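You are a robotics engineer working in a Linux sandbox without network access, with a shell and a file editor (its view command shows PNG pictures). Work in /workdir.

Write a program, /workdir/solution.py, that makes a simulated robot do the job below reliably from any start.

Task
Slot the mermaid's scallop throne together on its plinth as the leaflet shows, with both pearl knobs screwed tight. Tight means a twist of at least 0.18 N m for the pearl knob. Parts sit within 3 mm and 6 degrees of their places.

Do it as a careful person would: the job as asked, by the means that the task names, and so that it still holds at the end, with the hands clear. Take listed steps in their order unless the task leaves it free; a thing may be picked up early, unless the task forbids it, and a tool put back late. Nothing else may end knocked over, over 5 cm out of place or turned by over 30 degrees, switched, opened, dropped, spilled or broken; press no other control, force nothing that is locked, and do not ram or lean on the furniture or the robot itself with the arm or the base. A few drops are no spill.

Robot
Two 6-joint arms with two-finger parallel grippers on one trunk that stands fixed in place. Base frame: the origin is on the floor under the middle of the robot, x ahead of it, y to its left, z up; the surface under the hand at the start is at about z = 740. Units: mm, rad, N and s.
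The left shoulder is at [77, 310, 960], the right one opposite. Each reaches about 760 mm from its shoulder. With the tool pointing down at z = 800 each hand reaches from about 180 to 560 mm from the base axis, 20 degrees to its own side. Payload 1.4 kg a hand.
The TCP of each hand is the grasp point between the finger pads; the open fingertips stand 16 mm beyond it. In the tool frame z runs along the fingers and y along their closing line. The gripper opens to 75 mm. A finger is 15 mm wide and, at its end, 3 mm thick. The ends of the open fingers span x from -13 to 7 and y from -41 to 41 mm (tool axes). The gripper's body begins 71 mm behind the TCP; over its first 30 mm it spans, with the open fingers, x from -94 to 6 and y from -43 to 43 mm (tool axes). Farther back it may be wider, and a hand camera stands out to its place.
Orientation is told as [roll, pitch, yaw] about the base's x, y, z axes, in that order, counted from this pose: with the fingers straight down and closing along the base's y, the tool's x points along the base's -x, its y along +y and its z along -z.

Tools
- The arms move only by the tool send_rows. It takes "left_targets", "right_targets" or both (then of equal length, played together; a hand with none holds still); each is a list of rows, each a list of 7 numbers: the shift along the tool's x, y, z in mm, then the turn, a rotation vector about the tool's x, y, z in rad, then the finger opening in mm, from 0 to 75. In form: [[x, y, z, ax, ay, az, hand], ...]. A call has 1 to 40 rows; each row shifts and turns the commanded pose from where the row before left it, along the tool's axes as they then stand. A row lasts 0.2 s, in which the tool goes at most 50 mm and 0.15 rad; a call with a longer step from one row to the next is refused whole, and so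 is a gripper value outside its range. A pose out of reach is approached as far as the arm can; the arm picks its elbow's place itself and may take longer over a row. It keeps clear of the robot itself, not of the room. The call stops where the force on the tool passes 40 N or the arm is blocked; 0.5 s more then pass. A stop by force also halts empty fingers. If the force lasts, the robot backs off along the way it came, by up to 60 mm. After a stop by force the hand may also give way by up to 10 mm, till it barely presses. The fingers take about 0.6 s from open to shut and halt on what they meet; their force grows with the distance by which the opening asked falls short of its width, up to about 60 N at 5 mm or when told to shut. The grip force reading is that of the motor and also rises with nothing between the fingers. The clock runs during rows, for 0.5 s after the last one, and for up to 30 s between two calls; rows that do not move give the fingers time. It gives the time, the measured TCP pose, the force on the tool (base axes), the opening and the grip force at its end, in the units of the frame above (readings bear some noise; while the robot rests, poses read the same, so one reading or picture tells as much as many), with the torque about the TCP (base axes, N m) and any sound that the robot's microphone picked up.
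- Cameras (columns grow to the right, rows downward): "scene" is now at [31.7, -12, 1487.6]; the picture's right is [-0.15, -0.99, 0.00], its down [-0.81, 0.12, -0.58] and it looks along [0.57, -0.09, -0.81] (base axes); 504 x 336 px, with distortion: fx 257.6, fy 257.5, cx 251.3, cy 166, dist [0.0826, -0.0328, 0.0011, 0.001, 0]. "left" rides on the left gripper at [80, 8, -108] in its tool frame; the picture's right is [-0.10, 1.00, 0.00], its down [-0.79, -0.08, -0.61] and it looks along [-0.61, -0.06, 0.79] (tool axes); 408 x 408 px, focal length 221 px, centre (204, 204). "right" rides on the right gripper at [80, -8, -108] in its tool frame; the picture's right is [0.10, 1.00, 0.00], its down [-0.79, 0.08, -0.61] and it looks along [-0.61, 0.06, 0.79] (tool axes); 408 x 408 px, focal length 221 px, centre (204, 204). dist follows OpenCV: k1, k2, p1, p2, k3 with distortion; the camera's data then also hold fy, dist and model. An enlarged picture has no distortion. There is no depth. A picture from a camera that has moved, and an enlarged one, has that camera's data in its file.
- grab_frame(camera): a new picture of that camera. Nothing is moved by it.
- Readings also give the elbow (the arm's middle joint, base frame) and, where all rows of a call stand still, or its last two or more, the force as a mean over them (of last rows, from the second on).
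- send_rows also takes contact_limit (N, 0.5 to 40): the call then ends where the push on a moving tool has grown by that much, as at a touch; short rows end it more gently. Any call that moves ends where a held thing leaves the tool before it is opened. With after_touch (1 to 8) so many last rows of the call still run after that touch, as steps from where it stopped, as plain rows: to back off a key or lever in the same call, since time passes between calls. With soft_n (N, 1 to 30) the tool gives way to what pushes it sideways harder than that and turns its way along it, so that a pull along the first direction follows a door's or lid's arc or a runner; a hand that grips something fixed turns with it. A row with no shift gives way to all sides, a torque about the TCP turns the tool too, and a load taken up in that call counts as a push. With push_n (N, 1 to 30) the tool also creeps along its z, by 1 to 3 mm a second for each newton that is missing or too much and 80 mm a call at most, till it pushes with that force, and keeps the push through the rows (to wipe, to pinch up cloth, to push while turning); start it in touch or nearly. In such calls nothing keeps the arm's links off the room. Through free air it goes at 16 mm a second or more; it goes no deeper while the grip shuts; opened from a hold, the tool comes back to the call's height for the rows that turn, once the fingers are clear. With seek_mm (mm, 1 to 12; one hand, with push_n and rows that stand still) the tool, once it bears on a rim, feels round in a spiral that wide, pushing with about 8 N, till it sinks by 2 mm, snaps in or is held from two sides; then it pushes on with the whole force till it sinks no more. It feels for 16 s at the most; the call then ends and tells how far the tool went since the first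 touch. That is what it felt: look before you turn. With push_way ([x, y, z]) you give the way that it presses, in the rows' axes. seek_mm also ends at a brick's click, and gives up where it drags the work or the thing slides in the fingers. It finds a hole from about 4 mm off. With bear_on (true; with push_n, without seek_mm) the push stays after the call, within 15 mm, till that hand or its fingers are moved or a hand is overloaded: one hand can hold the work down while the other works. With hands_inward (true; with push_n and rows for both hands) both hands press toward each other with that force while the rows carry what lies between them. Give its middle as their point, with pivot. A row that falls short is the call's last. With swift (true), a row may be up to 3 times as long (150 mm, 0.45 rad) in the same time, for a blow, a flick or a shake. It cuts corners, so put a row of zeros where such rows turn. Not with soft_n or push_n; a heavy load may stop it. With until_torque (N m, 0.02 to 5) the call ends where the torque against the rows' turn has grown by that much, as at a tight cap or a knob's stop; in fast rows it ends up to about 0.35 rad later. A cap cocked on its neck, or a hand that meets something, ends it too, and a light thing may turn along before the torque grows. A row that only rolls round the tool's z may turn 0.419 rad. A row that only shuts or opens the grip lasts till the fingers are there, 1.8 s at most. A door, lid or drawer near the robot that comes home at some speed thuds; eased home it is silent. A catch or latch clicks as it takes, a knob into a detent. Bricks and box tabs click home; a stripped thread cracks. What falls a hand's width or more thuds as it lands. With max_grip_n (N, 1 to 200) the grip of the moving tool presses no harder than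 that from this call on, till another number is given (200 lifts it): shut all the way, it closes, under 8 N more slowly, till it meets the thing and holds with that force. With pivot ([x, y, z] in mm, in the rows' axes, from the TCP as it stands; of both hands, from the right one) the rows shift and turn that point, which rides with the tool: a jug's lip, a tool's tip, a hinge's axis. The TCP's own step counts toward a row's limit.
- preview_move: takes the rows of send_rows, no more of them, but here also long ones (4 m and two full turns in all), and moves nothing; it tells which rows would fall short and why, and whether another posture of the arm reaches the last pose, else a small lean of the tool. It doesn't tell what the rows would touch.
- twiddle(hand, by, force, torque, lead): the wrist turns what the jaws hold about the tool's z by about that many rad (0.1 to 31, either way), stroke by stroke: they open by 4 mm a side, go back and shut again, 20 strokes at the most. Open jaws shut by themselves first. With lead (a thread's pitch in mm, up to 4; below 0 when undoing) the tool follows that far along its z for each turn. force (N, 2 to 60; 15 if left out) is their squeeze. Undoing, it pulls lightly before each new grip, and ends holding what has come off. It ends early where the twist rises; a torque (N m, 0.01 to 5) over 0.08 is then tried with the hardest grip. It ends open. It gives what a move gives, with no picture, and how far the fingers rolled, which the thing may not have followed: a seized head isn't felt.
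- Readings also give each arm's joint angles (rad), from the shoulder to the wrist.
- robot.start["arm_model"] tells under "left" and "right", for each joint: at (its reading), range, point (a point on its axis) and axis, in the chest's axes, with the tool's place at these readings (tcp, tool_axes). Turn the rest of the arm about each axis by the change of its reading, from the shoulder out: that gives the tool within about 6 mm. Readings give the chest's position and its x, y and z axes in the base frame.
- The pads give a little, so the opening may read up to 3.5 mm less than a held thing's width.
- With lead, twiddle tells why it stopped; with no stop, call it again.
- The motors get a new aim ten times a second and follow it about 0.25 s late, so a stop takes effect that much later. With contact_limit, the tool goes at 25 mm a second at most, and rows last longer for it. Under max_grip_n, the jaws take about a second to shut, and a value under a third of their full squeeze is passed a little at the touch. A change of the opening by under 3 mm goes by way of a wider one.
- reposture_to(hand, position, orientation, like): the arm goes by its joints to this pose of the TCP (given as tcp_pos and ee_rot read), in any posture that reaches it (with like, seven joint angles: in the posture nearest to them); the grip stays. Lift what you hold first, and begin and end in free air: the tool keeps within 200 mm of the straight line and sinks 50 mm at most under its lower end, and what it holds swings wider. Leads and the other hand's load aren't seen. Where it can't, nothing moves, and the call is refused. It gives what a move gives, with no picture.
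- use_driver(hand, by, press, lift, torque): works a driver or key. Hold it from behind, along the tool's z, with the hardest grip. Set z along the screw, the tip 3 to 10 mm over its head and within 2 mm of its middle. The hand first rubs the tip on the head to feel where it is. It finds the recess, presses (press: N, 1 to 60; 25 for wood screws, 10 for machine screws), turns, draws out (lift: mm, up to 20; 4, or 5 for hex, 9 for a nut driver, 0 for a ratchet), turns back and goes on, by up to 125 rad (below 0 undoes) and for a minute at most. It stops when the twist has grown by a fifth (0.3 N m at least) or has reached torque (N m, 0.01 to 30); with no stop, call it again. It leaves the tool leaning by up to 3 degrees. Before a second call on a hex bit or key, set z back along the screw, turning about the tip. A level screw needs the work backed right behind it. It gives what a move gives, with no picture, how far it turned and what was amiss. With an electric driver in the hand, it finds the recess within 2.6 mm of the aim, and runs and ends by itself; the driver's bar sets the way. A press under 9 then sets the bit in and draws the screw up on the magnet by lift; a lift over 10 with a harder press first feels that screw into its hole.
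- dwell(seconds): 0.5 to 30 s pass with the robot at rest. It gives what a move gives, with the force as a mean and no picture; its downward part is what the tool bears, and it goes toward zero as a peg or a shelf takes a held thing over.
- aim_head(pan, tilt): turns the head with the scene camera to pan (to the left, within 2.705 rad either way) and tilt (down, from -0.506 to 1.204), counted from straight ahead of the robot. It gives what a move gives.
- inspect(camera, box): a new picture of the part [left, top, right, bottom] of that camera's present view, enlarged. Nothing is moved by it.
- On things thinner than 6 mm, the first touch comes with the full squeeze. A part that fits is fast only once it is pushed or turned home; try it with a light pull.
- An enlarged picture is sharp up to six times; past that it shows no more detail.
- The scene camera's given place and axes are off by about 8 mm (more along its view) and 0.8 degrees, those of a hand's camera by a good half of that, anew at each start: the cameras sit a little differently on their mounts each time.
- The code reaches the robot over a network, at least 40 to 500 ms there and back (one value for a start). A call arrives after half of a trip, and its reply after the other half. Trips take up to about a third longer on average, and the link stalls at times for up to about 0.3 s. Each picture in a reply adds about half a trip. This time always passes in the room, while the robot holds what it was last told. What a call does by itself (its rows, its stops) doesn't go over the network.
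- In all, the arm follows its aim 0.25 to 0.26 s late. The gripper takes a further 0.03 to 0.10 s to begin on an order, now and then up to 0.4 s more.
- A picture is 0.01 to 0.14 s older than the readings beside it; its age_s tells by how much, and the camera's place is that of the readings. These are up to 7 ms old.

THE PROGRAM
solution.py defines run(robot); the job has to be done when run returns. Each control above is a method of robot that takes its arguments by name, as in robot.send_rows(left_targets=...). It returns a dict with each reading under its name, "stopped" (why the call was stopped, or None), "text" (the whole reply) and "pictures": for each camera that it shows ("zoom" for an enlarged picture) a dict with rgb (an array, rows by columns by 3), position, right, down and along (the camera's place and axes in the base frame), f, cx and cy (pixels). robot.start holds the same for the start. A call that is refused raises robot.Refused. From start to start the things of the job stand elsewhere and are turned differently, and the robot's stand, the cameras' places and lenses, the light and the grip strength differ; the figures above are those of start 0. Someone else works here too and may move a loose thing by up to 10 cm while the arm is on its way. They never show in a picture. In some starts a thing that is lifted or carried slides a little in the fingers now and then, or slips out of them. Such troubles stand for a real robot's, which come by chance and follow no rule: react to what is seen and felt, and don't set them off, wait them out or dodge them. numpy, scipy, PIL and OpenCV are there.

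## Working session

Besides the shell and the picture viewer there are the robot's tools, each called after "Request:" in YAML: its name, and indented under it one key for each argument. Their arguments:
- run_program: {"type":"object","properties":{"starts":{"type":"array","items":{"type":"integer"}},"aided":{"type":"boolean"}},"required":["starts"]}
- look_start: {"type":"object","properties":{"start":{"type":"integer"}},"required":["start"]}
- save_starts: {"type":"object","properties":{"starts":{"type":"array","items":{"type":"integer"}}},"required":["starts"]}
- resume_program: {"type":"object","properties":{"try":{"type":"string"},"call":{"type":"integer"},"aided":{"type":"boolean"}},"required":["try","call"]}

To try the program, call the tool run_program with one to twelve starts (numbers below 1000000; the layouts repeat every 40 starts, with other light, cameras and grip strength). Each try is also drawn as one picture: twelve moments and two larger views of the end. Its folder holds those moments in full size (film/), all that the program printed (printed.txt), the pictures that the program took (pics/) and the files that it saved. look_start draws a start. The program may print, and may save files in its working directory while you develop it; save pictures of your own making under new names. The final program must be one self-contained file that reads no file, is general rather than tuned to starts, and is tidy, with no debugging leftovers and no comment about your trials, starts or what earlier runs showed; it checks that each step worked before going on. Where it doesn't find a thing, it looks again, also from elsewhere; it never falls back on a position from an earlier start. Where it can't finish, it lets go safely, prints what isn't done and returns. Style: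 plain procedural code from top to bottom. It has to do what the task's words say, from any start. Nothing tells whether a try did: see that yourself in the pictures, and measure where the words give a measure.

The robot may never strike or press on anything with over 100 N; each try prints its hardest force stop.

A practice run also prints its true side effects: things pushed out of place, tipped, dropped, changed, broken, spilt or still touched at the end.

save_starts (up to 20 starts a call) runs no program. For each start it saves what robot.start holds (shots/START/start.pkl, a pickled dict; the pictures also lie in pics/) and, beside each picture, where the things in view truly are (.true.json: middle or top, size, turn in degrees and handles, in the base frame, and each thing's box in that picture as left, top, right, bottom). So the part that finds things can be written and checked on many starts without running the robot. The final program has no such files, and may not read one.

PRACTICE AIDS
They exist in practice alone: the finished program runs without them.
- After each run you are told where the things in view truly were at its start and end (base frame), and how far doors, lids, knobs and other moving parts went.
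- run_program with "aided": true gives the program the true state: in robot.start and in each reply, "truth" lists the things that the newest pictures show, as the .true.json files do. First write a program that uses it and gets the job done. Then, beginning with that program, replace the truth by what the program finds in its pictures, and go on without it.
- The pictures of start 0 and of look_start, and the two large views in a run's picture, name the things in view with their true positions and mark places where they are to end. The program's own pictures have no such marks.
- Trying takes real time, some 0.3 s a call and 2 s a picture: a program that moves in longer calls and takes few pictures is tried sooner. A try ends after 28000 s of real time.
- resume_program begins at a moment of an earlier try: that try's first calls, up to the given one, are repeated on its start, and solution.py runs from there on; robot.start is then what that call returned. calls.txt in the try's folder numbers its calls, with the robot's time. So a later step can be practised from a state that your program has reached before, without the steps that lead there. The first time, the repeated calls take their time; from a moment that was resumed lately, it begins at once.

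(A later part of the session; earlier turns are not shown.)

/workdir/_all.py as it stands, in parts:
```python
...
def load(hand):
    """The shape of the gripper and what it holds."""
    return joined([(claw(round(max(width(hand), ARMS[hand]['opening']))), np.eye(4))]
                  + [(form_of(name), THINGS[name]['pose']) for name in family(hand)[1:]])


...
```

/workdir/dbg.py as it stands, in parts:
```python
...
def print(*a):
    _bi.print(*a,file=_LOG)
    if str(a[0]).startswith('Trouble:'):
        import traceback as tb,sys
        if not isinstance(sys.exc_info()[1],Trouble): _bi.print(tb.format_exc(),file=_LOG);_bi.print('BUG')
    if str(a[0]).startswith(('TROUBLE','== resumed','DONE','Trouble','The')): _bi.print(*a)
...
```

```bash
cd /workdir && cat src/j_handle.py src/k_fit.py
```

```text
# ---------------------------------------------------------------- taking things up and moving them about the table

PLAY = np.array([8, 8, 0, 0, 0, .12])


def approach(hand, name, grip_pose, opening=None):
    """Brings the open fingers round a thing, which is found anew from just above."""
    holder, kind = THINGS[name]['on'], kind_of(name)
    park(other(hand))
    ARMS[hand]['opening'] = opening or open_for(name)
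    rise = np.vstack(form_of(name)['solids'])[:, 2].max() - grip_pose[2, 3] + 42
    travel_over(hand, place(name) @ grip_pose, rise)
    if holder:
        remeasure(name, study(hand, holder, surround(holder, 10)), (3, .5, .3, 2, 2, 1))
    elif name in BOARDS:
        study(hand, name, surround(name, 15))
    else:
        sight(hand, loose_boards(), surround(name, 250))
        if not remeasure(name, [hand_view(hand, surround(name, 25))], ON_TABLE[:5] + (10 * (kind != 'knob'),), 18):
            ROBOT['empty spots'].append(place(name))
            raise Trouble(f'the {name} is not where it was')
    pose = place(name) @ grip_pose
    glide(hand, frame(z=rise - 22) @ pose)
    settle(hand, frame(z=rise - 26) @ pose, 2.5, 2)
    glide(hand, pose, 6)
    settle(hand, pose)
    if gap(tool_pose(hand), pose)[0] > 5:
        raise Trouble(f'the fingers do not get round the {name}')


def holds(hand, name):
    return -4 < width(hand) - thickness(name) < 2.5


def take(hand, name, grip_pose):
    """Grips a thing and lifts it clear of its holder."""
    approach(hand, name, grip_pose)
    holder, sag = THINGS[name]['on'], lag(hand)
    grip(hand, 0)
    if not holds(hand, name):
        raise Trouble(f'the grip on the {name} failed')
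    slid = to_step(inv(tool_pose(hand)) @ place(name) @ grip_pose) * (1, 0, 1, 0, 1, 0)
    THINGS[name].update(on=hand, pose=from_step(slid) @ inv(grip_pose))
    if holder:
        draw_out(hand, name, holder, sag)
    else:
        lift(hand, 32, 5)


def draw_out(hand, name, rack, sag):
    """Sets a gripped part upright in its rack and draws it out; a part that jams would take the rack along."""
    square = heading(place(rack)) + 90 * round((heading(place(name)) - heading(place(rack))) / 90)
    upright, held = frame(*place(name)[:3, 3], yaw=square), inv(tool_pose(hand)) @ place(rack)
    for _ in range(3):
        bring(hand, name, upright, sag=sag)
        wiggle(hand, name, upright, (0, 0, 0), sag, 3, rise=36)
        if place(name)[2, 3] > upright[2, 3] + 27:
            return
        view, hiding = hand_view(hand, surround(rack, 10)), [blockers(family(rack))]
        stayed, followed = (locate([view], whole(rack), pose, (2, 2, 2, 3, 3, 3), hiding, 5)[1][0]
                            for pose in (place(rack), tool_pose(hand) @ held))
        if followed < stayed + .05:
            return
    bring(hand, name, upright, sag=sag)
    let_go(hand, name, rack, sag)
    raise Trouble(f'the {name} sticks in the {rack}')


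def bring(hand, name, pose, stride=6., force=(0, 0, 0), point=(0, 0, 0), sag=None):
    """Aims to bring a held thing to a pose, and to press there with a force (N, base axes) at a point of it."""
    aim = nudged(as_read(hand, pose @ inv(THINGS[name]['pose'])), lag(hand) if sag is None else sag)
    play(hand, line(ARMS[hand]['aim'], pressing(hand, aim, np.array(force), carry(pose, point)), stride))
    if not holds(hand, name):
        raise Trouble(f'the {name} has slipped out of the fingers')


def tilted(point, to, roll=0., pitch=0., yaw=0.):
    """A part's pose, from its place, that is turned and has a point of it at another."""
    return frame(*to, roll, pitch, yaw) @ frame(*-np.array(point, float))


def wiggle(hand, name, pose, point, sag, rounds, push=0., rise=0.):
    """Rocks a part a little about a point, while pressing it down or drawing it up."""
    aims, count = [], 6 * rounds
    for k, angle in enumerate(np.arange(count + 1) * np.pi / 3):
        size = min(1, (count - k) / 3)
        rocked = pose @ tilted(point, point, size * np.sin(angle), size * np.cos(angle), .8 * size * np.sin(angle / 2))
        aim = nudged(as_read(hand, frame(z=rise * k / count) @ rocked @ inv(THINGS[name]['pose'])), sag)
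        aim = pressing(hand, aim, -push * min(1, (k + 2) / 6) * UP, carry(pose, point))
        aims += line((aims or [ARMS[hand]['aim']])[-1], aim, 10)
    play(hand, aims)


def draw_off(hand, opening):
    grip(hand, opening)
    lift(hand, 45)


def let_go(hand, name, holder, sag):
    """Unloads the arm, opens the fingers a little and draws them up off the thing."""
    bring(hand, name, place(name), sag=sag)
    put(name, place(name), holder)
    draw_off(hand, thickness(name) + (12 if name == 'cushion' else 8))


def drag(name, path_to, handle, grips):
    """Slides a board by a handle, a thing that stands in it or the board's own post; path_to gives so many poses of its way."""
    end = path_to(6)[-1]
    option = best_grip(handle, grips, [end @ inv(place(name)) @ place(handle)], room=obstacles([handle]))
    if not option:
        raise Trouble(f'no hand can draw the {name}')
    _, hand, grip_pose, _ = option
    approach(hand, handle, grip_pose)
    sag = lag(hand)
    grip(hand, 0)
    if not holds(hand, handle):
        raise Trouble(f'the grip on the {handle} failed')
    held = inv(place(name)) @ tool_pose(hand)
    tools = [pose @ held for pose in [place(name)] + path_to(int(max(np.array(gap(place(name), end)) / (8, 2.5))) + 2)]
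    pull, aims = 7. if name == 'plinth' else 2.5, []
    for k, (before, tool) in enumerate(zip(tools, tools[1:])):
        way = (tool - before)[:3, 3]
        force = pull * min(1, (k + 1) / 3) * way / np.linalg.norm(way)
        aims += line((aims or [ARMS[hand]['aim']])[-1], pressing(hand, nudged(as_read(hand, tool), sag), force, tool[:3, 3]), 20)
    play(hand, aims)
    for _ in range(2):
        shift(hand, between(tool_pose(hand), tools[-1]) * (.8, .8, 0, 0, 0, .8), 5)
    relax(hand)
    put(name, flat(tool_pose(hand) @ inv(held)), None)
    grip(hand, open_for(handle))
    lift(hand, 85, 8)
    park(hand)
    find_board(name)


def find_board(name):
    """Finds a board in full view that may have shifted and turned a good deal."""
    view, hiding, start = head_view(surround(name, 50)), [blockers(family(name))], place(name)
    fits = [locate([view], whole(name), start @ frame(yaw=turn), ON_TABLE, hiding, 45, (-3, 0, 3)) for turn in range(-27, 28, 9)]
    pose, shares, _ = max(fits, key=lambda fit: fit[1][0])
    if shares[0] < SURE:
        raise Trouble(f'the {name} is not where it should be')
    put(name, flat(pose), None)


def draw_rack(name, goal, handle, slack=(10, 6), bend=1):
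    """Draws a rack to within slack (mm, degrees) of a goal; each pull goes on by the handle's play."""
    play_left = between(place(name), goal).clip(-PLAY, PLAY) * .7
    for _ in range(3):
        if (np.array(gap(place(name), goal)) < slack).all():
            return
        target = nudged(goal, play_left)
        drag(name, lambda count: slide_path(place(name), target, count, bend), handle, HANDLES[handle])
        play_left = between(place(name), target).clip(-PLAY, PLAY)
    if (np.array(gap(place(name), goal)) > 2 * np.array(slack)).any():
        raise Trouble(f'the {name} does not follow')


def draw_plinth(goal):
    """Tows the plinth to a goal, by its posts in turn; the fingers twist on the post the way that it has to turn."""
    for post in POSTS * 2:
        pin = frame(*post)
        if gap(place('plinth') @ pin, goal @ pin)[0] > 18:
            twist = np.clip(wrap(heading(goal) - heading(tow_path(place('plinth'), goal, post, 6)[-1])), -12, 12)
            drag('plinth', lambda count: [pose @ pin @ frame(yaw=twist * (k + 1) / count) @ inv(pin)
                                          for k, pose in enumerate(tow_path(place('plinth'), goal, post, count))],
                 'plinth', pinches(*post, 56, (0, -15, -25, -35), range(0, 360, 15)))


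def outlook(name, plinth, rack):
    """The obstacles as they will stand when it is a loose thing's turn."""
    earlier = [part for part in PLACES if name in later(part)]
    moved = [(form_of('plinth'), plinth)] + [(form_of(part), plinth @ PLACES[part][0]) for part in earlier]
    moved.append((form_of('rib rack'), place('rib rack')) if name == 'cushion' else (whole('rib rack'), rack))
    return obstacles([*earlier, name, 'plinth', *family('rib rack')]) + [obstacle(*part) for part in moved]


def lies_well(name, pose, plinth, room):
    option = final_grip(name, pose, plinth, room)
    return bool(option) and option[0] > 10


def free_spots(name, others, *teams):
    """Places on the table clear of the others, the best first: roomy, near, and in reach of a hand from each team."""
    spots = np.array([frame(x, y, TABLE) for x in range(220, 600, 20) for y in range(-460, 420, 20)])
    spots = spots[beyond_table(name, spots) < -15]
    gaps = np.min([apart(name, spots, *thing) for thing in others], 0).clip(None, 60)
    spare = np.min([np.max([reach(hand, spots @ GRIPS['knob'][0]) for hand in team or SIDES], 0) for team in teams], 0)
    order = np.argsort(.04 * np.linalg.norm((spots - place(name))[:, :3, 3], axis=1) - gaps - spare.clip(None, 40))
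    return spots[order[gaps[order] > 12]]


def stow(name, plinth, rack):
    """If need be, moves a loose thing out of the boards' ways, or to where a hand can take it up upright at its turn."""
    start, now, then = place(name), obstacles([name]), outlook(name, plinth, rack)
    swept = [(board, pose) for board, goal in (('plinth', plinth), ('rib rack', rack))
             for pose in path_of(board, goal) if gap(place(board), goal)[0] > 1]
    in_the_way = any(apart(name, start, board, pose) < min(apart(name, start, board, place(board)) - 4, 14) for board, pose in swept)
    if not in_the_way and lies_well(name, start, plinth, then):
        return
    grips = np.array([grip for grip in FAR_GRIPS[kind_of(name)] if jaws_room(start @ grip, open_for(name), now) > 1]).reshape(-1, 4, 4)
    movers = [hand for hand in SIDES if len(grips) and reach_by(hand, [start], FROM_ABOVE, grips).max() > 6]
    others = swept + [(thing, place(thing)) for thing in on_table(name)] + [('rib rack', ROBOT['rack home'])]
    option, weighed = None, 0
    for free in free_spots(name, others, movers, fitters(name, plinth, then)) if movers else ():
        goals = [free @ frame(yaw=heading(start) + turn) for turn in (0, 30, -30, 60, -60, 90, -90)]
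        goals = [goal for goal in goals if beyond_table(name, goal) < -10 and min(apart(name, goal, *thing) for thing in others) > 18]
        move = best_grip(name, grips, goals, room=now, hands=movers)
        if move and lies_well(name, move[3], plinth, then):
            option = move
            break
        option, weighed = option or (in_the_way and move), weighed + bool(move)
        if weighed > 40:
            break
    if option:
        _, hand, grip_pose, THINGS[name]['spot'] = option
        take(hand, name, grip_pose)
        set_down(hand, name)


def set_down(hand, name):
    goal = THINGS[name]['spot']
    travel_over(hand, goal @ inv(THINGS[name]['pose']), 35)
    sight(hand, loose_boards(), carry(goal, block(-250, 250, -250, 250, 0, 50)))
    bring(hand, name, frame(z=10) @ goal)
    sag = lag(hand)
    bring(hand, name, goal, 3, (0, 0, -2.5), sag=sag)
    let_go(hand, name, None, sag)
    put(name, flat(place(name)), None)
    THINGS[name]['spot'] = None


# ---------------------------------------------------------------- fitting the parts
# The joints are too soft and sticky to hit a slot outright. So a part goes in tilted: its lowest corner lands in the
# opening, is pushed against the opening's sides, and only then is the part set upright and pressed home.

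def gauge(hand, name, goal):
    """Measures a held part against the plinth and what stands on it."""
    solids = np.vstack(form_of(name)['solids'])
    box = block(*np.c_[np.minimum(solids.min(0) - 15, (-70, -55, 0)), np.maximum(solids.max(0) + 10, (70, 55, 0))].ravel())
    points = np.vstack([carry(pose, box) for pose in (place(name), place('plinth') @ goal)])
    from_head = spot('plinth', points)
    from_hand, seen = sight(hand, ['plinth'], points)
    if in_hand(hand, name, [from_hand, from_head] if seen else [from_hand]).max() < .35:
        raise Trouble(f'the {name} is not seen in the fingers')
    if not seen:
        pose, shares, _ = locate([from_head], form_of(name), place(name), (2, 2, 1.5, .7, .7, .7), [blockers([name])], 8)
        if shares[0] > .5:
            learn_error(hand, pose @ inv(THINGS[name]['pose']))


def stage(pose, force, allowed=None, stride=3.):
    """A pose for a part, the force at its leading point, the miss that is allowed there, and the mm a row."""
    return pose, force, allowed, stride


def corner_stages(half, foot, depth, pitch, push, x, y):
    """For a foot that goes into a closed slot, with its corner at the signs x and y first."""
    point, corner = (half * x, 3 * y, foot), np.array([(half + .4) * x, 3.4 * y, foot + depth])

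    def pose(along, across, z, share=1.):
        return tilted(point, corner - (along * x, across * y, -z), -8 * y * share, pitch * x * share)

    return point, [stage(pose(4.5, 3.4, 0), (0, 0, -2)), stage(pose(4.5, 0, -1), (0, 2.5 * y, -2), 5),
                   stage(pose(0, 0, -4), (push * x, 1.2 * y, -2), 5), stage(pose(0, 0, -7, 0), (x, y, -3), 4)]


def rail_stages(x, y):
    """For a rail, which drops into the panels' notches and is slid to and fro, tail down, till its own notches catch.

    The panels lean along with it at first, so each slide has to go well beyond the rail's place.
    """
    point = (0, 3 * y, 0)
    slides = [stage(tilted(point, (12 * way, 3 * y, z), 0, -pitch * x), (push * way, 0, -3.5), None, 2.)
              for way, z, pitch in ((x, 16, 6), (-x, 11, 4), (x, 11, 3.5)) for push in (1, 2.5, 4)]
    return point, [stage(tilted(point, (-2 * x, 0, 30), -8 * y), (0, 0, -3)),
                   stage(tilted(point, (-2 * x, 3.4 * y, 29), -8 * y), (0, 2 * y, -3), 12),
                   stage(tilted(point, (-2 * x, 3 * y, 18), 0, -6 * x), (0, 0, -2), 9),
                   *slides, stage(tilted(point, (0, 3 * y, 4)), (0, 0, -2), 8)]


def seat_stages(x):
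    """For the seat, whose holes catch on the front of the posts' tips."""
    point, rise = (0, POSTS[0][1], 0), POST_TOP - 80
    return point, [stage(tilted(point, (0, point[1] - 3, rise), 8), (0, 0, -2)),
                   stage(tilted(point, (0, point[1], rise - 1), 8), (.8 * x, 2.5, -2), 5),
                   stage(tilted(point, (0, point[1], rise - 3), 6), (-.8 * x, 2, -2), 5),
                   stage(tilted(point, (0, point[1], rise - 8)), (0, .5, -2), 4)]


def knob_stages(x):
    """For a knob, whose bore catches on the side of the post's tip."""
    point, rise = (0, 0, 0), POST_TOP - 87
    return point, [stage(tilted(point, (-4 * x, 0, rise + .5), 0, -10 * x), (0, 0, -2)),
                   stage(tilted(point, (x, 0, rise - 1), 0, -10 * x), (2 * x, 0, -2), 9),
                   stage(tilted(point, (0, 0, rise - 4)), (.5 * x, 0, -3), 3.5)]


def ways_in(name, goal):
    """The ways to fit a part: each a leading point of it and a list of stages."""
    kind, signs = kind_of(name), list(product((-1, 1), (-1, 1)))
    if kind == 'panel':
        return [corner_stages(45, 0, 10, 3, 3, x, y) for x, y in signs]
    if kind == 'rail':
        return [rail_stages(x, -np.sign(goal[1, 3] * goal[1, 1])) for x in (-1, 1)]
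    if kind in ('seat', 'knob'):
        return [(seat_stages if kind == 'seat' else knob_stages)(x) for x in (-1, 1)]
    return [corner_stages(6, -TENON, TENON, 5, 2, x, y) for x, y in signs if x < 0 or kind == 'pink']


def comfort(hand, name, goal, way, room):
    tools = [place('plinth') @ goal @ pose @ inv(THINGS[name]['pose']) for pose, *_ in way[1]]
    return (min(reach(hand, [frame(z=15) @ tool for tool in tools]).min(), 30)
            + 4 * min(clearance(claw(6), tool, room, 6.) for tool in tools))


def miss_of(name, goal):
    """The shift (mm) and the turn (degrees) of a part from its place."""
    step = to_step(inv(place('plinth') @ goal) @ place(name))
    return step[:3], np.degrees(step[3:])


def press_home(hand, name, goal, sag):
    """Presses a part that has entered all the way down; tells whether it got there."""
    wiggle(hand, name, place('plinth') @ goal, (0, 0, -TENON * (name in IN_RIB_RACK)), sag, 2, push=6)
    if miss_of(name, goal)[0][2] > 4:
        return False
    gauge(hand, name, goal)
    x, y, z = miss_of(name, goal)[0]
    return max(abs(x), abs(y)) < 3 and -7 < z < 2.5


def insert(hand, name, goal, finish):
    """Works a held part into its place, trying one way after the other; returns the arm's sag there."""
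    room = obstacles([name])
    ways = sorted(ways_in(name, goal), key=lambda way: -comfort(hand, name, goal, way, room))
    best = comfort(hand, name, goal, ways[0], room)
    ways = [way for way in ways if comfort(hand, name, goal, way, room) > best - 15]
    travel_over(hand, place('plinth') @ goal @ ways[0][1][0][0] @ inv(THINGS[name]['pose']), 32)
    gauge(hand, name, goal)
    for point, stages in (ways * 6)[:6]:
        bring(hand, name, frame(z=18) @ place('plinth') @ goal @ stages[0][0])
        bring(hand, name, frame(z=9) @ place('plinth') @ goal @ stages[0][0])
        gauge(hand, name, goal)
        home = place('plinth') @ goal
        for rise in (5, 3.5):
            bring(hand, name, frame(z=rise) @ home @ stages[0][0])
        sag = lag(hand)
        for pose, force, allowed, stride in stages:
            x, y, z = carry(inv(home) @ place(name), point) - carry(pose, point)
            if z > -3 and (allowed or x * force[0] <= 0):
                bring(hand, name, home @ pose, stride, home[:3, :3] @ force, point, sag)
                x, y, z = carry(inv(home) @ place(name), point) - carry(pose, point)
                if allowed and max(abs(x), abs(y), z - 1) > allowed:
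                    break
        else:
            if finish(hand, name, goal, sag):
                return sag
        bring(hand, name, place(name), sag=sag)
        shift(hand, (0, 0, 12 + (stages[0][0] - inv(home) @ place(name))[2, 3]), 4)
    raise Trouble(f'the {name} does not go in')


def measure_place(hand, name, goal):
    """How far (mm, degrees) a part that has been let go is from its place; a hand over it may help to see that."""
    put(name, place('plinth') @ goal, None)
    points = surround(name, 45)
    views = [spot('plinth', points)]
    if hand:
        from_hand, seen = sight(hand, ['plinth'], points)
        views = [from_hand] * seen + views
    put(name, place('plinth') @ goal, 'plinth')
    if not (remeasure(name, views, (9, 9, .5, .5, .5, 6), 12) if name == 'cushion' else remeasure(name, views, (2,) * 6)):
        raise Trouble(f'the {name} is not seen in its place')
    return np.linalg.norm(miss_of(name, goal), axis=1)


def check_place(hand, name, goal):
    if (measure_place(hand, name, goal) > (2.6, 5.5)).any():
        raise Trouble(f'the {name} is not quite in its place')
```

```bash
cd /workdir && cat src/l_start.py src/m_knob.py src/n_job.py src/z_run.py
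```

```text
# ---------------------------------------------------------------- finding out where things are

LOOKOUTS = (('left', 330, 120), ('right', 330, -170), ('left', 450, 200), ('right', 450, -150), ('right', 330, -380),
            ('left', 330, 330))


def find_boards(chart):
    """Finds the boards that stand on the table, unless they are still where they were."""
    for name in loose_boards():
        pose, shares, _ = locate([chart], whole(name), place(name), ON_TABLE, [[]])
        if shares[0] < SURE + .1:
            pose, shares, _ = max((pose, shares, None), board_on_map(chart, name), key=lambda fit: fit[1][0])
        if shares[0] < SURE - .15:
            raise Trouble(f'the {name} is not found')
        put(name, pose, None)


def hand_map(hand, x, y):
    """A map of the table as a hand's camera sees it from above a point."""
    travel(hand, pointing((x, y, 960), 0, 12))
    chart = map_from([sight(hand, loose_boards(), layers(oblong(x, y, 900, 900), TABLE))[0]])
    chart['image'][covered(chart, [], 3)] = 0
    park(hand)
    return chart


def find_loose(chart):
    """Finds the cushion and the knobs that have yet to be fitted; what the head can't see, the hands look for."""
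    loose = [name for name in (*KNOBS, 'cushion') if name not in THINGS or THINGS[name]['on'] is None]
    count, cushion, knobs = len(set(loose) & set(KNOBS)), None, []

    def doubtful(pose):
        return any(gap(pose, empty)[0] < 12 for empty in ROBOT['empty spots'])

    for lookout in (None, *LOOKOUTS):
        chart = hand_map(*lookout) if lookout else chart
        cushion = cushion_on_map(chart) if cushion is None else cushion
        knobs += [pose for pose in knobs_on_map(chart) if all(gap(pose, known)[0] > 30 for known in knobs)]
        if sum(not doubtful(pose) for pose in knobs) >= count and (cushion is not None or 'cushion' not in loose):
            break
    knobs = sorted(sorted(knobs, key=doubtful)[:count], key=lambda pose: -pose[1, 3])
    for name, pose in zip(loose, knobs + [None] * (count - len(knobs)) + [cushion]):
        if pose is None:
            raise Trouble(f'the {name} is not found')
        THINGS[name] = dict(kind=name.split()[0], on=None, pose=pose)


def survey(pan):
    """Finds all things with the head turned to pan, and learns where the hands truly are."""
    THINGS.clear()
    for hand in SIDES:
        ARMS[hand]['sightings'] = []
        park(hand)
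    act('aim_head', pan=pan, tilt=1.)
    ROBOT['lens'] = ROBOT['controls'].grab_frame(camera='scene')['pictures']['scene']
    ROBOT['head'] = camera_pose(ROBOT['lens'])
    for name in BOARDS:
        THINGS[name] = dict(kind=name, on=None, pose=np.eye(4))
    for holder, parts in (('plate rack', IN_PLATE_RACK), ('rib rack', IN_RIB_RACK)):
        THINGS.update({name: dict(kind=name[:-2], on=holder, pose=pose) for name, pose in parts.items()})
    chart = table_map()
    for name in BOARDS:
        pose, shares, _ = board_on_map(chart, name)
        if shares[0] < SURE - .15:
            raise Trouble(f'the {name} is not found')
        put(name, pose, None)
    chart['pose'] = level_head() @ chart['pose']
    ROBOT['rack home'] = place('rib rack')
    find_loose(chart)
    note_clutter(chart)
    for hand, name in (('right', 'plinth'), ('left', 'rib rack')):
        middle = place(name)[:3, 3]
        way = outward(hand, middle)
        travel(hand, pointing(middle - 90 * way + 200 * UP, np.degrees(np.arctan2(way[1], way[0])), 20))
        if not sight(hand, [name], surround(name, 40))[1]:
            raise Trouble(f'the {hand} camera does not find the {name}')
        park(hand)


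def set_up(robot):
    """Calibrates the hands' cameras and surveys the table, if need be with the head turned another way."""
    ROBOT.update({'controls': robot, 'reply': robot.start, 'empty spots': []})
    for hand in SIDES:
        picture = robot.start['pictures'][hand]
        ARMS[hand] = dict(aim=read_pose(hand), opening=75, sightings=[], mount=camera_mount(hand, picture), lens=picture)
    for pan in (-.15, -.3, 0.):
        try:
            return survey(pan)
        except Trouble as trouble:
            print(f'Trouble: {trouble}')
    raise Trouble('not all things are found')


def back_off(hand):
    """Takes a hand up from its work, with what it holds; a thing that it has lost counts as lying under it."""
    relax(hand)
    for name in family(hand)[1:]:
        if not holds(hand, name):
            put(name, flat(place(name)), None)
    if tool_pose(hand)[2, 3] < 1000:
        draw_off(hand, 0 if family(hand)[1:] else np.clip(width(hand) + 10, 20, 75))
    park(hand)


def look_again():
    """Clears the view and finds all things on the table anew."""
    for hand in SIDES:
        back_off(hand)
    chart = table_map()
    find_boards(chart)
    find_loose(chart)
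    for name in on_table():
        if kind_of(name) in (*HEADS, 'panel', 'rail'):
            raise Trouble(f'the {name} has been dropped')
    for hand in SIDES:
        for name in family(hand)[1:]:
            if THINGS[name].get('spot') is not None:
                set_down(hand, name)


# ---------------------------------------------------------------- screwing the knobs on

KNOB_GRIP = GRIPS['knob'][0]
FREE_TURNS = 5.3
WIND_UP = 2.6  # degrees, about 0.3 N m beyond the wrist's friction


def stroke_of(hand, name, plinth, room):
    """Half of the wrist's longest stroke round a knob's place, in degrees, and that place turned to its middle."""
    goals = [PLACES[name][0] @ frame(yaw=-turn) for turn in range(0, 360, 10)]
    tools = plinth @ np.array(goals) @ KNOB_GRIP
    fine = [spare > 16 and clearance(gripper(40), tool, room, 3.) >= 3
            for tool, spare in zip(frame(z=5) @ tools, reach(hand, frame(z=20) @ tools))]
    runs = [(fine[first:] + fine + [False]).index(False) for first in range(len(goals))]
    half = 5 * (max(runs) - 1)
    return half, goals[np.argmax(runs)] @ frame(yaw=-half)


def roll(hand, tool, start, end, sag, stride, push=0., **options):
    """Rolls the tool about its axis from start to end degrees, stride degrees a row; tells whether it got there."""
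    aims = []
    for angle in np.linspace(start, end, int(abs(end - start) / stride) + 2):
        pose = tool @ frame(yaw=angle)
        aims.append(pressing(hand, nudged(as_read(hand, pose), sag), -push * UP, pose[:3, 3]))
    return play(hand, line(ARMS[hand]['aim'], aims[0], 6) + aims[1:], **options)


def start_thread(hand, name, goal, sag):
    """Turns a knob that sits on its post's tip by one stroke; tells whether it then withstands a pull."""
    roll(hand, frame(z=6) @ place('plinth') @ goal @ inv(THINGS[name]['pose']), 0, THINGS[name]['stroke'], sag, 8, 3)
    low = place(name)
    bring(hand, name, frame(z=3) @ low, 3, (0, 0, 4), sag=sag)
    if place(name)[2, 3] - low[2, 3] < 5:
        return True
    shift(hand, (0, 0, 10))
    return False


def roll_of(hand, tool):
    return wrap(heading(tool) - heading(tool_pose(hand)))


def close_on(hand, name, tool, angle, force):
    """Opens the fingers, rolls them round a knob to an angle and shuts them on it; returns the arm's sag there."""
    grip(hand, 42)
    roll(hand, tool, roll_of(hand, tool), angle, lag(hand) * (.5, .5, .5, 0, 0, 0), 16, swift=True)
    settle(hand, tool @ frame(yaw=angle), 2., 2)
    sag = lag(hand)
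    grip(hand, 0, force)
    if not holds(hand, name):
        raise Trouble(f'the {name} is not on its post')
    return sag


def set_on(hand, name):
    """Sets a held knob on its post and starts its thread."""
    THINGS[name]['pose'][:3, :3] = inv(KNOB_GRIP)[:3, :3]
    THINGS[name]['stroke'], goal = stroke_of(hand, name, place('plinth'), obstacles([name]))
    sag = insert(hand, name, goal, start_thread)
    bring(hand, name, place(name), sag=sag)
    put(name, frame(z=1) @ place('plinth') @ goal, 'plinth')
    THINGS[name]['to turn'] = FREE_TURNS * 360 - THINGS[name]['stroke']


def come_to(name):
    """Brings the handier hand round a knob on its post; returns it, the middle of its stroke and half of that stroke."""
    strokes = {hand: stroke_of(hand, name, place('plinth'), obstacles([name])) for hand in SIDES}
    there = {hand: gap(tool_pose(hand), place(name) @ KNOB_GRIP)[0] < 12 for hand in SIDES}
    hand = max(SIDES, key=lambda side: strokes[side][0] + 15 * there[side])
    half, THINGS[name]['pose'] = strokes[hand]
    if half < 20:
        raise Trouble(f'no hand can turn the {name}')
    if not there[hand]:
        if there[other(hand)]:
            draw_off(other(hand), 42)
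        approach(hand, name, KNOB_GRIP)
    return hand, THINGS[name]['pose'], half


def run_down(name):
    """Turns a knob down till it's just clear of the seat, which one knob alone would tip."""
    hand, goal, half = come_to(name)
    tool, count = frame(z=2) @ place('plinth') @ goal @ KNOB_GRIP, int(np.ceil(THINGS[name]['to turn'] / half / 2))
    half = THINGS[name]['to turn'] / count / 2
    for _ in range(count):
        sag = close_on(hand, name, tool, -half, 10)
        roll(hand, tool, -half, half, sag, 16, swift=True)
        THINGS[name]['to turn'] -= 2 * half
    draw_off(hand, 42)


def twist_home(hand, name, tool, half):
    """One stroke in small steps with the hardest grip; tells whether the knob withstood the full twist."""
    sag, angle, step, firm = close_on(hand, name, tool, -half, 200), -half, 2.5, 0
    while angle < half - step:
        roll(hand, tool, angle, angle + step, sag, 5)
        angle += step
        wound = -np.degrees(lag(hand)[5])
        firm = firm + 1 if wound > WIND_UP else 0
        if firm == 2:
            break
        step = np.interp(wound, (1.2, 1.8, WIND_UP), (8, 3, .7))
    relax(hand)
    return firm == 2


def tighten(name):
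    """Tightens a knob; the twist shows in how far the soft wrist winds up."""
    hand, goal, half = come_to(name)
    for _ in range(6):
        if twist_home(hand, name, frame(z=2) @ place('plinth') @ goal @ KNOB_GRIP, half):
            return draw_off(hand, 42)
        spot('plinth', surround('plinth', 30))
    raise Trouble(f'the {name} does not get tight')


# ---------------------------------------------------------------- the job

def lay_cushion(hand, goal):
    """Lays the cushion on the seat, front edge first."""
    name, leant = 'cushion', goal @ leaning('cushion', goal)
    travel_over(hand, place('plinth') @ leant @ inv(THINGS[name]['pose']), 45)
    for rise in (22, 9):
        bring(hand, name, frame(z=rise) @ place('plinth') @ leant)
        gauge(hand, name, goal)
    for rise in (5, 3.5):
        bring(hand, name, frame(z=rise) @ place('plinth') @ leant)
    settle(hand, frame(z=2) @ place('plinth') @ leant @ inv(THINGS[name]['pose']), 1.)
    sag = lag(hand)
    bring(hand, name, frame(z=-2) @ place(name), 3, (0, 0, -1.5), sag=sag)
    let_go(hand, name, 'plinth', sag)
    try:
        measure_place(hand, name, goal)
    except Trouble:
        put(name, flat(place(name)), None)
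        raise


def centre_cushion():
    """Where the cushion lies a little off its place, shuts the fingers lightly on it and slides it over."""
    name, goal = 'cushion', THINGS['cushion']['goal']
    grips = frame(z=9.5) @ frame(roll=10 * goal[1, 1]) @ frame(z=-7.5) @ np.array(GRIPS[name])
    options = [(ease(hand, [place(name)], [pose])[0, 0] - gap(tool_pose(hand), place(name) @ pose)[0] / 20, hand, pose)
               for hand in SIDES for pose in grips]
    _, hand, grip_pose = max(options, key=lambda option: option[0])
    aim = goal
    for limit in (1.5, 1.7, 2., 2.3, 2.6):
        if (np.linalg.norm(miss_of(name, goal), axis=1) < (limit, 4)).all():
            return
        approach(hand, name, grip_pose, 63)
        grip(hand, 0, 6)
        settle(hand, place('plinth') @ aim @ grip_pose, .7, 4)
        draw_off(hand, 63)
        measure_place(hand, name, goal)
        aim = aim @ frame(*-.6 * miss_of(name, goal)[0][:2].clip(-3, 3))
    raise Trouble('the cushion is not quite in its place')


def fit(name):
    """Takes a part from where it is and fits it."""
    if kind_of(name) in FAR_GRIPS and THINGS[name]['on'] is None:
        lay_ready(name)
    elif THINGS[name]['on'] == 'rib rack':
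        (return_rack if name == 'pink 1' else ready_rack)(name)
    hand = THINGS[name]['on']
    if hand not in SIDES:
        option = final_grip(name, place(name), place('plinth'), obstacles([name]))
        if not option:
            raise Trouble(f'no hand can fit the {name}')
        _, hand, grip_pose, target = option
        THINGS[name]['goal'] = min(places_of(name), key=lambda pose: gap(place('plinth') @ pose, target)[1])
        take(hand, name, grip_pose)
    goal = THINGS[name]['goal']
    if name in KNOBS:
        set_on(hand, name)
    elif name == 'cushion':
        lay_cushion(hand, goal)
    else:
        let_go(hand, name, 'plinth', insert(hand, name, goal, press_home))
        check_place(hand, name, goal)


def arrange():
    """Draws the racks and the plinth to where the arms can work at them, and clears their ways first."""
    draw_rack('plate rack', nearer_plate_rack(), 'rail 1')
    plinth, rack = plan_places()
    for name in (*KNOBS, 'cushion'):
        stow(name, plinth, rack)
    draw_rack('rib rack', rack, 'yellow 2')
    draw_plinth(plinth)


def lay_ready(name):
    stow(name, place('plinth'), place('rib rack'))


def ready_rack(name):
    """Draws the rib rack to a better place, if this rib can't well be fitted from where it stands."""
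    if rib_merit(name, place('rib rack')) < 0:
        goals = [frame(x, y) @ place('rib rack') @ frame(yaw=turn) for x in range(-100, 61, 20) for y in range(-80, 101, 20)
                 for turn in (-24, -12, 0, 12, 24)]
        goal, bend = rack_move([rib for rib, _ in RIBS[:-1] if THINGS[rib]['on'] == 'rib rack'], goals)
        draw_rack('rib rack', goal, 'yellow 2', bend=bend)


def return_rack(name):
    """Draws the rib rack back to about where it stood, by its last rib."""
    goal, bend = rack_move([name], homes(), home_costs)
    draw_rack('rib rack', goal, name, np.minimum((12, 8), (46, 28) - np.array(gap(ROBOT['rack home'], goal))), bend)


def check_seat():
    """Measures where the tightening has left the plinth and the seat."""
    for hand in SIDES:
        park(hand)
    find_board('plinth')
    check_place(None, 'seat', PLACES['seat'][0])


def check_throne():
    """Takes the hands away and makes sure that the parts on the seat are still in their places."""
    for hand in SIDES:
        park(hand)
    find_board('plinth')
    view = head_view(surround('plinth', 10))
    for name in later(KNOBS[-1]):
        if not remeasure(name, [view], (1,) * 6) or (np.linalg.norm(miss_of(name, THINGS[name]['goal']), axis=1) > (3, 6)).any():
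            print(f'The {name} may be out of its place.')


STEPS = [(arrange,), (lay_ready, 'cushion'), *[(fit, name) for name in ('panel 1', 'panel 2', 'rail 1', 'rail 2', 'seat')],
         *[(step, name) for name in KNOBS for step in (fit, run_down)], *[(tighten, name) for name in (KNOBS[1], *KNOBS)],
         (check_seat,), *[(fit, name) for name in later(KNOBS[-1])], (centre_cushion,), (check_throne,)]


def persist(step, *names):
    """Does a step; where it goes wrong, looks at the table again and has another go."""
    for attempt in range(5):
        try:
            if attempt:
                look_again()
            return step(*names)
        except Exception as trouble:
            print(f'Trouble: {trouble}')
    raise Trouble('the attempts are used up')


def free_spot(hand, name):
    """The nearest clear place on the table where a hand can set down what it holds."""
    held = THINGS[name]['pose']
    foot = -np.vstack(form_of(name)['solids'])[:, 2].min()
    spots = np.array([frame(x, y, TABLE + foot, yaw=yaw) for x in range(260, 600, 30) for y in range(-450, 420, 30)
                      for yaw in range(0, 360, 30)])
    gaps = np.min([apart(name, spots, thing, place(thing)) for thing in on_table()], 0)
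    spare = reach(hand, frame(z=35) @ spots @ inv(held))
    merit = gaps.clip(None, 50) + spare.clip(None, 30) - 999 * (beyond_table(name, spots) > -40)
    return spots[(merit - .02 * np.linalg.norm((spots - place(name))[:, :3, 3], axis=1)).argmax()]


def give_up(steps):
    """Sets down what the hands hold, takes them away, and tells which steps are left."""
    for hand in ARMS:
        try:
            back_off(hand)
            for name in family(hand)[1:]:
                THINGS[name]['spot'] = free_spot(hand, name)
                set_down(hand, name)
            park(hand)
        except Exception as trouble:
            print(f'Trouble: {trouble}')
    print('Not done: ' + ', '.join(' '.join([step.__name__.replace('_', ' '), *names]) for step, *names in steps))
def run(robot):
    steps = list(STEPS)
    try:
        set_up(robot)
        while steps:
            persist(*steps[0])
            steps.pop(0)
        print('The throne is built.')
    except Exception as trouble:
        print(f'Giving up: {trouble}')
        give_up(steps)
```

```bash
cd /workdir && cat t11.py; cat dbg.py main1.py main4.py ed.py m25.py | head -220; python3 - <<'E'
import json,glob
f=sorted(glob.glob('shots/0/pics/*scene*.true.json'))
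print(f)
d=json.load(open(f[0]))
for t in (d if isinstance(d,list) else d.get('things',d)):
    if 'cush' in str(t).lower() or 'knob' in str(t).lower() or 'seat' in str(t).lower(): print(t)
E
```

```text
from m25 import *
from scipy.optimize import least_squares
fs=pickle.load(open('cush.pkl','rb'))[::2]
D=[]
for f in fs:
    p=pic(f);v=view_of(p);im=p['rgb'].astype(np.float32);r,g,b=np.moveaxis(cv2.GaussianBlur(im,(0,0),.7)+3,2,0)
    m=((r>1.6*g)&(b>.85*g)&(b<.8*r)).astype(np.uint8)
    c=max(cv2.findContours(m,cv2.RETR_EXTERNAL,cv2.CHAIN_APPROX_NONE)[0],key=cv2.contourArea)[:,0].astype(float)
    t=np.roll(c,-4,0)-np.roll(c,4,0);n=t[:,::-1]*(1,-1);n/=np.linalg.norm(n,axis=1)[:,None]
    c,n=c[::len(c)//60],n[::len(c)//60];o=edge_offsets(v,c,n,np.zeros(len(c)),3);ok=np.isfinite(o);c=c[ok]+o[ok,None]*n[ok]
    inner=cv2.erode(cv2.fillConvexPoly(np.zeros_like(m),cv2.convexHull(c.astype(np.int32)),1),np.ones((9,9)))
    bt=(inner>0)&(g>.75*r)
    if bt.sum()<10: continue
    btn=np.array(np.nonzero(bt))[::-1].mean(1)
    # start pose
    z=TABLE+12;rays=carry(v['pose'],np.c_[(c-v['centre'])/v['focal'],np.ones(len(c))])-v['pose'][:3,3]
    best=None
    for base in (TABLE,TABLE+87,TABLE+30):
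        P=v['pose'][:3,3]+rays*((base+10-v['pose'][2,3])/rays[:,2:]);(x,y),(w,h),a=cv2.minAreaRect(P[:,:2].astype(np.float32))
        e=abs(min(w,h)-55)
        if not best or e<best[0]: best=e,frame(x,y,base,yaw=a+90*(w<h))
    if best[0]<8: D.append((v,c,btn,best[1]))
print(len(D))
def mesh(q,n=32):
    a,b,p,z1,z2,H,i0,j0,i1,j1,hb=q
    u=np.array(ring(0,0,1,n));u=np.sign(u)*np.abs(u)**p
    return np.vstack([layers(u*(a,b),z1,z2),layers(u*(a-i0,b-j0),0),layers(u*(a-i1,b-j1),H)])
def res1(V,hb,d,s):
    v,c,btn,P=d;M=P@from_step(s*np.r_[1,1,1,.01,.01,.01]);px,loc=project(v,carry(M,np.vstack([V,(0,0,hb)])))
    eq=ConvexHull(px[:-1]).equations;k=loc[-1,2]/v['focal']
    return np.r_[(c@eq[:,:2].T+eq[:,2]).max(1)*k/.15,(px[-1]-btn)*k/.15,s[2]/10,s[3:5]/5]
def fitall(q0,free,n=32):
    q=np.array(q0,float);S=[np.zeros(6) for _ in D]
    S=[least_squares(lambda s:res1(mesh(q,n),q[-1],d,s),s,loss='soft_l1').x for d,s in zip(D,S)]
    for it in range(6):
        A=np.zeros((len(free),)*2);g=np.zeros(len(free));Js=[]
        for d,s in zip(D,S):
            V=mesh(q,n);r=res1(V,q[-1],d,s);w=1/np.sqrt(np.sqrt(1+r*r))
            Jp=np.array([(res1(V,q[-1],d,s+1e-3*e)-r)/1e-3 for e in np.eye(6)]).T*w[:,None]
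            Jq=np.array([(res1(mesh(q+1e-3*e,n),(q+1e-3*e)[-1],d,s)-r)/1e-3 for e in np.eye(len(q))[free]]).T*w[:,None]
            Jq=Jq-Jp@np.linalg.lstsq(Jp,Jq,rcond=None)[0];A+=Jq.T@Jq;g+=Jq.T@(r*w)
        q[free]-=np.linalg.solve(A+np.eye(len(free))*1,g)
        S=[least_squares(lambda s:res1(mesh(q,n),q[-1],d,s),s,loss='soft_l1',max_nfev=8).x for d,s in zip(D,S)]
    r=np.concatenate([res1(mesh(q,n),q[-1],d,s) for d,s in zip(D,S)])
    print(n,q,'med',np.median(abs(r))*.15,np.percentile(abs(r),90)*.15,'sd',np.sqrt(np.diag(np.linalg.inv(A+np.eye(len(free))))))
    return q,S
q0=[42,27,.5,6,9,16,2.9,1.9,2.9,1.9,17]
q,S=fitall(q0,[10]);q,S=fitall(q0,[0,2,3,4,5,6,7,8,9,10]);pickle.dump((q,S),open('cq.pkl','wb'))
# ---- development only
import pickle as _pk, time as _tm, functools as _ft
from PIL import Image as _Im
np.set_printoptions(precision=1,suppress=True,linewidth=200)
import builtins as _bi, glob as _gl
_LOG=open('log.txt','w',buffering=1)
def print(*a):
    _bi.print(*a,file=_LOG)
    if str(a[0]).startswith('Trouble:'):
        import traceback as tb,sys
        if not isinstance(sys.exc_info()[1],Trouble): _bi.print(tb.format_exc(),file=_LOG);_bi.print('BUG')
    if str(a[0]).startswith(('TROUBLE','== resumed','DONE','Trouble','The')): _bi.print(*a)
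_N=[0];_T0=_tm.time();_VIEWS=[];_CALLS=[0];_TRUTH={}
def deg6(M):
    s=to_step(M);s[3:]=np.degrees(s[3:]);return s
def _now(): return f"[{ROBOT['reply']['time_s']:.0f}s #{_CALLS[0]}]"
def _draw(view,items,text):
    k=816/view['image'].shape[1] if view['image'].shape[1]<816 else 1
    im=cv2.resize((view['image']*1.3).clip(0,255).astype(np.uint8),None,fx=k,fy=k,interpolation=cv2.INTER_CUBIC)
    for j,name in enumerate(items):
        edges=seen_edges(view,whole(name) if j or name in BOARDS else form_of(name),place(name),blockers(family(name)))
        if len(edges):
            u,_,_,ok=edge_pixels(view,edges,place(name))
            for x,y in ((u[ok]+.5)*k).astype(int): im[y,x]=im[y,x-1]=im[y-1,x]=((255,0,0),(0,255,0))[j%2]
    cv2.putText(im,text,(3,18),0,.6,(255,255,0),2)
    return im
def _save(views,items,text):
    _N[0]+=1
    for i,v in enumerate(views): _Im.fromarray(_draw(v,items,f'{_N[0]} {text}')).save(f'o{_N[0]:03d}_{i}.jpg',quality=85)
    return f'o{_N[0]}'
_LAST=[None]
_locate=locate
def locate(*a,**k):
    _LAST[0]=r=_locate(*a,**k);return r
def _fit(): return f'share {np.round(_LAST[0][1]*100).astype(int)} sd {_LAST[0][2]}' if _LAST[0] else '-'
class _Counted:
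    def __init__(s,r): s.r=r;s.start=r.start;s.Refused=r.Refused
    def __getattr__(s,n):
        def f(**k):
            r=getattr(s.r,n)(**k);_CALLS[0]+=1
            for t in r.get('truth',[]) if k.get('camera')=='scene' else []: _TRUTH.setdefault('new',[]).append(t)
            e=[l for l in r['text'].split('\n') if not l.startswith(('left_','right_','chest','head','time_s')) and 'joints allow' not in l] if n not in('inspect','grab_frame') else []
            if e or r.get('stopped'): print('   >>',_CALLS[0],n,r.get('stopped'),str(e)[:500])
            return r
        return f
_set_up=set_up
def set_up(robot): _set_up(_Counted(robot))
def _wrap(name,after):
    f=globals()[name]
    def g(*a,**k):
        _LAST[0]=None
        try: r=f(*a,**k)
        except Trouble as e:
            print('  FAIL',name,e,_fit());raise
        after(r,*a,**k);return r
    globals()[name]=g
def _before(name,say):
    f=globals()[name]
    def g(*a,**k):
        say(*a,**k);return f(*a,**k)
    globals()[name]=g
_head_view=head_view
def head_view(p):
    _TRUTH['new']=[];_VIEWS[:]=[_head_view(p)];return _VIEWS[0]
_wrap('spot',lambda r,n,p:print('    spot',n,_fit()[:11],place(n)[:2,3],round(heading(place(n)),1)))
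def _sight(r,h,names,p):
    if not r[1] and len(names)==1 and names[0]!='plinth': snap('sight',r[0],h,names)
    e=arm_error(h,read_pose(h));print('    sight',h,r[1],_fit(),'err',e[:3],np.degrees(e[3:]),'' if r[1] else _save([r[0]],names[:1],'sight'))
_wrap('sight',_sight)
_rem=remeasure
def remeasure(n,views,*a,**k):
    old=place(n);r=_rem(n,views,*a,**k);print('    remeasure',n,r,_fit()[:14],deg6(inv(old)@place(n)),_save(views,[n]+[THINGS[n]['on']]*bool(THINGS[n]['on']),n));return r
_ih=in_hand
def in_hand(h,n,views):
    old=THINGS[n]['pose'];r=_ih(h,n,views);print('    in_hand',n,np.round(r*100),deg6(THINGS[n]['pose']@inv(old)),_save(views,[n,'plinth'],n));return r
_GOAL=[None]
_before('gauge',lambda h,n,g:_GOAL.__setitem__(0,g))
_wrap('gauge',lambda r,h,n,g:print('   gauged',_now(),*miss_of(n,g)))
def _bring(r,h,n,pose,stride=6,force=(0,0,0),point=(0,0,0),sag=None):
    home=place('plinth')@_GOAL[0] if _GOAL[0] is not None else pose
    d=deg6(inv(home)@place(n));want=carry(inv(home)@pose,point);got=carry(inv(home)@place(n),point)
    print('     bring',_CALLS[0],'F',np.array(force)@home[:3,:3],'want',want,'miss',got-want,'ang',d[3:],'lag',lag(h)[:3])
_wrap('bring',_bring)
_wrap('wiggle',lambda r,h,n,p,*a,**k:print('     wiggled',deg6(inv(p)@place(n))))
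_wrap('approach',lambda r,h,n,g,*a:print('   at grip',_now(),deg6(inv(place(n)@g)@tool_pose(h))))
def _take(h,n,g):
    _GOAL[0]=None;print('TAKE',_now(),n,h,'tilt',round(float(tilt_of(g))),'reach',reach(h,[place(n)@g]))
_before('take',_take)
_wrap('take',lambda r,h,n,g:print('   taken',_now(),'width',width(h),'lag',lag(h)[:3],'z',round(place(n)[2,3]-TABLE,1)))
_wrap('come_to',lambda r,n:print('   come_to',r[0],r[2]))
_wrap('travel',lambda r,h,p:print('    travel',_now(),h,deg6(inv(p)@tool_pose(h))))
_END=[None]
def _drag(n,p,hd,g):
    _END[0]=p(6)[-1];print('DRAG',_now(),n,'from',place(n)[:2,3],round(heading(place(n))),'to',_END[0][:2,3],round(heading(_END[0])))
_before('drag',_drag)
_wrap('drag',lambda r,n,p,hd,g:print('   dragged',_now(),place(n)[:2,3],round(heading(place(n))),_save(_VIEWS,[n],n)))
_wrap('find_board',lambda r,n:None)
_wrap('measure_place',lambda r,h,n,g:print('PLACED',_now(),n,*miss_of(n,g),truth_of(n)))
def truth_of(n):
    T=_TRUTH.get('new',[]);P=[t for t in T if 'plinth' in t['name']];key=n.split()[0]
    if not P: return ''
    P=frame(*P[0]['centre'][:2],740,yaw=P[0]['yaw'])
    return [(carry(inv(P),t['centre']),round(wrap(t['yaw']-heading(P))),t['tilt']) for t in T if key in t['name'] and abs(carry(inv(P),t['centre'])[:2]).max()<110]
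def snap(tag,*x):
    x=[{k:v for k,v in a.items() if isinstance(k,str)} if isinstance(a,dict) else a for a in x]
    _pk.dump((THINGS,ARMS,{k:v for k,v in ROBOT.items() if k!='controls'},{k:v for k,v in SHAPES.items() if k.startswith(('clutter','wall','leaflet'))},x),open(f'snap_{tag}{_CALLS[0]}.pkl','wb'))
def dump(tag):
    ROBOT['_time']=ROBOT['reply']['time_s']
    _pk.dump((THINGS,ARMS,{k:v for k,v in ROBOT.items() if k not in('controls','reply')},{k:v for k,v in SHAPES.items() if k.startswith(('clutter','wall','leaflet'))},_CALLS[0]),open(f'state_{tag}.pkl','wb'))
    print('== state',tag,_now(),'real',round(_tm.time()-_T0))
def undump(robot):
    """finds the saved state that belongs to this moment"""
    ROBOT.update(controls=_Counted(robot),reply=robot.start)
    if 'left_tcp_pos' not in robot.start: act('dwell',seconds=.5)
    t=ROBOT['reply']['time_s'];best=None
    for f in sorted(_gl.glob('/workdir/runs/*/state_*.pkl')):
        try:
            st=_pk.load(open(f,'rb'));ts=st[2].get('_time') or [float(l.split()[1]) for l in open(f.rsplit('/',1)[0]+'/calls.txt') if l[0].isdigit() and int(l.split()[0])<=st[4]][-1]
        except Exception: continue
        d=abs(t-ts)+sum(gap(st[1][h]['aim'],read_pose(h))[0] for h in SIDES)/10
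        if not best or d<best[0]: best=d,f,st
    a,b,c,d,n=best[2];_CALLS[0]+=n;THINGS.update(a);ARMS.update(b);ROBOT.update(c);SHAPES.update(d);ROBOT.setdefault('empty spots',[])
    print('== resumed',best[1][14:],round(best[0],1))

_before('look_again',lambda:(print('LOOK',_now()),dump(f'trouble{_CALLS[0]}')))
_tmap=table_map
def table_map(*a):
    c=_tmap(*a);_pk.dump({k:v for k,v in c.items() if isinstance(k,str)},open(f'chart{_CALLS[0]}.pkl','wb'));_Im.fromarray((c['image']*1.2).clip(0,255).astype(np.uint8)).save(f'chart{_CALLS[0]}.jpg');return c
_wrap('plan_places',lambda r:print('PLAN',r[0][:2,3],heading(r[0]),(r[1]-place('rib rack'))[:2,3],heading(r[1])))
_wrap('roll',lambda r,h,t,a,b,s,st,*x,**k:print('      roll',_CALLS[0],round(a,1),round(b,1),'wound',round(-np.degrees(lag(h)[5]),1),'at',deg6(inv(t)@tool_pose(h))[:3],width(h)))
def run(robot):
    import traceback
    try:
        first=0
        if robot.start.get('time_s',1)>0: undump(robot);first=ROBOT['step']
        else: set_up(robot);ROBOT['step']=0;dump('setup')
        for k in range(first,len(STEPS)):
            ROBOT['step']=k;print('STEP',k,STEPS[k][0].__name__,*STEPS[k][1:]);persist(*STEPS[k]);ROBOT['step']=k+1;dump(f'{k+1:02d}')
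        print('DONE',_now())
    except Exception as e:
        print('TROUBLE',_now(),repr(e));print(traceback.format_exc());dump('trouble');give_up(STEPS[ROBOT.get('step',0):])
def run(robot):
    import traceback
    try:
        first=0
        if robot.start.get('time_s',1)>0: undump(robot);first=ROBOT['step']
        else: set_up(robot);ROBOT['step']=0;dump('setup')
        for k in range(first,6):
            ROBOT['step']=k;print('STEP',k,STEPS[k][0].__name__,*STEPS[k][1:]);(STEPS[k][0](*STEPS[k][1:]) if k>3 else persist(*STEPS[k]));ROBOT['step']=k+1;dump(f'{k+1:02d}')
        print('DONE',_now())
    except Exception as e:
        print('TROUBLE',_now(),repr(e));print(traceback.format_exc());dump('trouble')
def sub(f,a,b):
    p='/workdir/'+(f if f.endswith('.py') else 'src/'+f+'.py');s=open(p).read()
    assert s.count(a)==1,(f,a[:60],s.count(a))
    open(p,'w').write(s.replace(a,b))
def redef(f,name,text):
    p='/workdir/src/'+f+'.py';s=open(p).read();i=s.index(f'def {name}(');j=s.find('\n\n\n',i)
    open(p,'w').write(s[:i]+text.strip('\n')+(s[j:] if j>0 else '\n'))
from dev import *
import json,sys,dev
def pic(f):
    p=json.load(open(f));p['rgb']=np.array(Image.open(f[:-4]+'png').convert('RGB'));return p
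def at_state(run,state,hand):
    load_state(f'runs/{run}/state_{state}.pkl')
    side=SIDES[hand];nominal=frame(79.6,-7.9*side,-107.9,-37.75,0,90-5.6*side)
    want=ARMS[hand]['aim']@nominal
    fs=glob.glob(f'runs/{run}/pics/*zoom.json')
    f=min(fs,key=lambda f:np.linalg.norm(np.array(json.load(open(f))['position'])-want[:3,3]))
    p=pic(f);M=pose_of(p)@inv(nominal);r=ROBOT['reply'];r[hand+'_tcp_pos']=M[:3,3];r[hand+'_ee_rot']=Rotation.from_matrix((M@inv(DOWN))[:3,:3]).as_euler('xyz')
    return make_view(p['rgb'],tool_pose(hand)@ARMS[hand]['mount'],p['f'],p['cx'],p['cy'])
if __name__=='__main__':
  ims=[]
  for run,state in (('031_start0','trouble691'),('031_start2','trouble720')):
    view=at_state(run,state,'left');name='rib rack';anchor=place(name);form=whole(name);hiding=[blockers(family(name))]
    for search in [(14, (-3, 0, 3), (-6, 0, 6)), (50, (-8, -4, 0, 4, 8), (-25, -12, 0, 12, 25))]:
        pose=locate([view],form,anchor,FREE,hiding,*search)[0]
        pose,sh,sp=locate([view],form,pose,FREE,hiding)
        print(run,sh,sp,deg6(inv(anchor)@pose))
        low=dict(form,edges=form['edges'][form['edges'][:,2]<35])
        p2,s2,sp2=locate([view],low,pose,FREE,hiding);print('  low',len(seen_edges(view,low,pose,hiding[0])),s2,sp2,deg6(inv(pose)@p2))
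    ims+= [draw(view,[(seen_edges(view,form,pose,hiding[0]),pose)],2),draw(view,[(seen_edges(view,form,p2,hiding[0]),p2)],2)]
  show(ims,cols=2)
['shots/0/pics/000_scene.true.json']
{'name': 'throne seat', 'centre': [426.0, -270.0, 751.0], 'size': [170.0, 110.0, 23.0], 'yaw': -26.0, 'tilt': 0, 'foot_top_z': [740.0, 763.0], 'box': [285, 170, 328, 221]}
{'name': 'red velvet cushion', 'centre': [592.0, 18.0, 749.0], 'size': [84.0, 54.0, 18.0], 'yaw': -7.0, 'tilt': 0, 'foot_top_z': [740.0, 758.0], 'box': [207, 152, 223, 172]}
{'name': 'pearl knob', 'centre': [422.0, 21.0, 752.0], 'size': [27.0, 27.0, 24.0], 'yaw': 107.0, 'tilt': 0, 'foot_top_z': [740.0, 764.0], 'box': [214, 200, 222, 209]}
{'name': 'pearl knob', 'centre': [319.0, -160.0, 752.0], 'size': [27.0, 27.0, 24.0], 'yaw': 179.0, 'tilt': 0, 'foot_top_z': [740.0, 764.0], 'box': [278, 222, 287, 233]}
```

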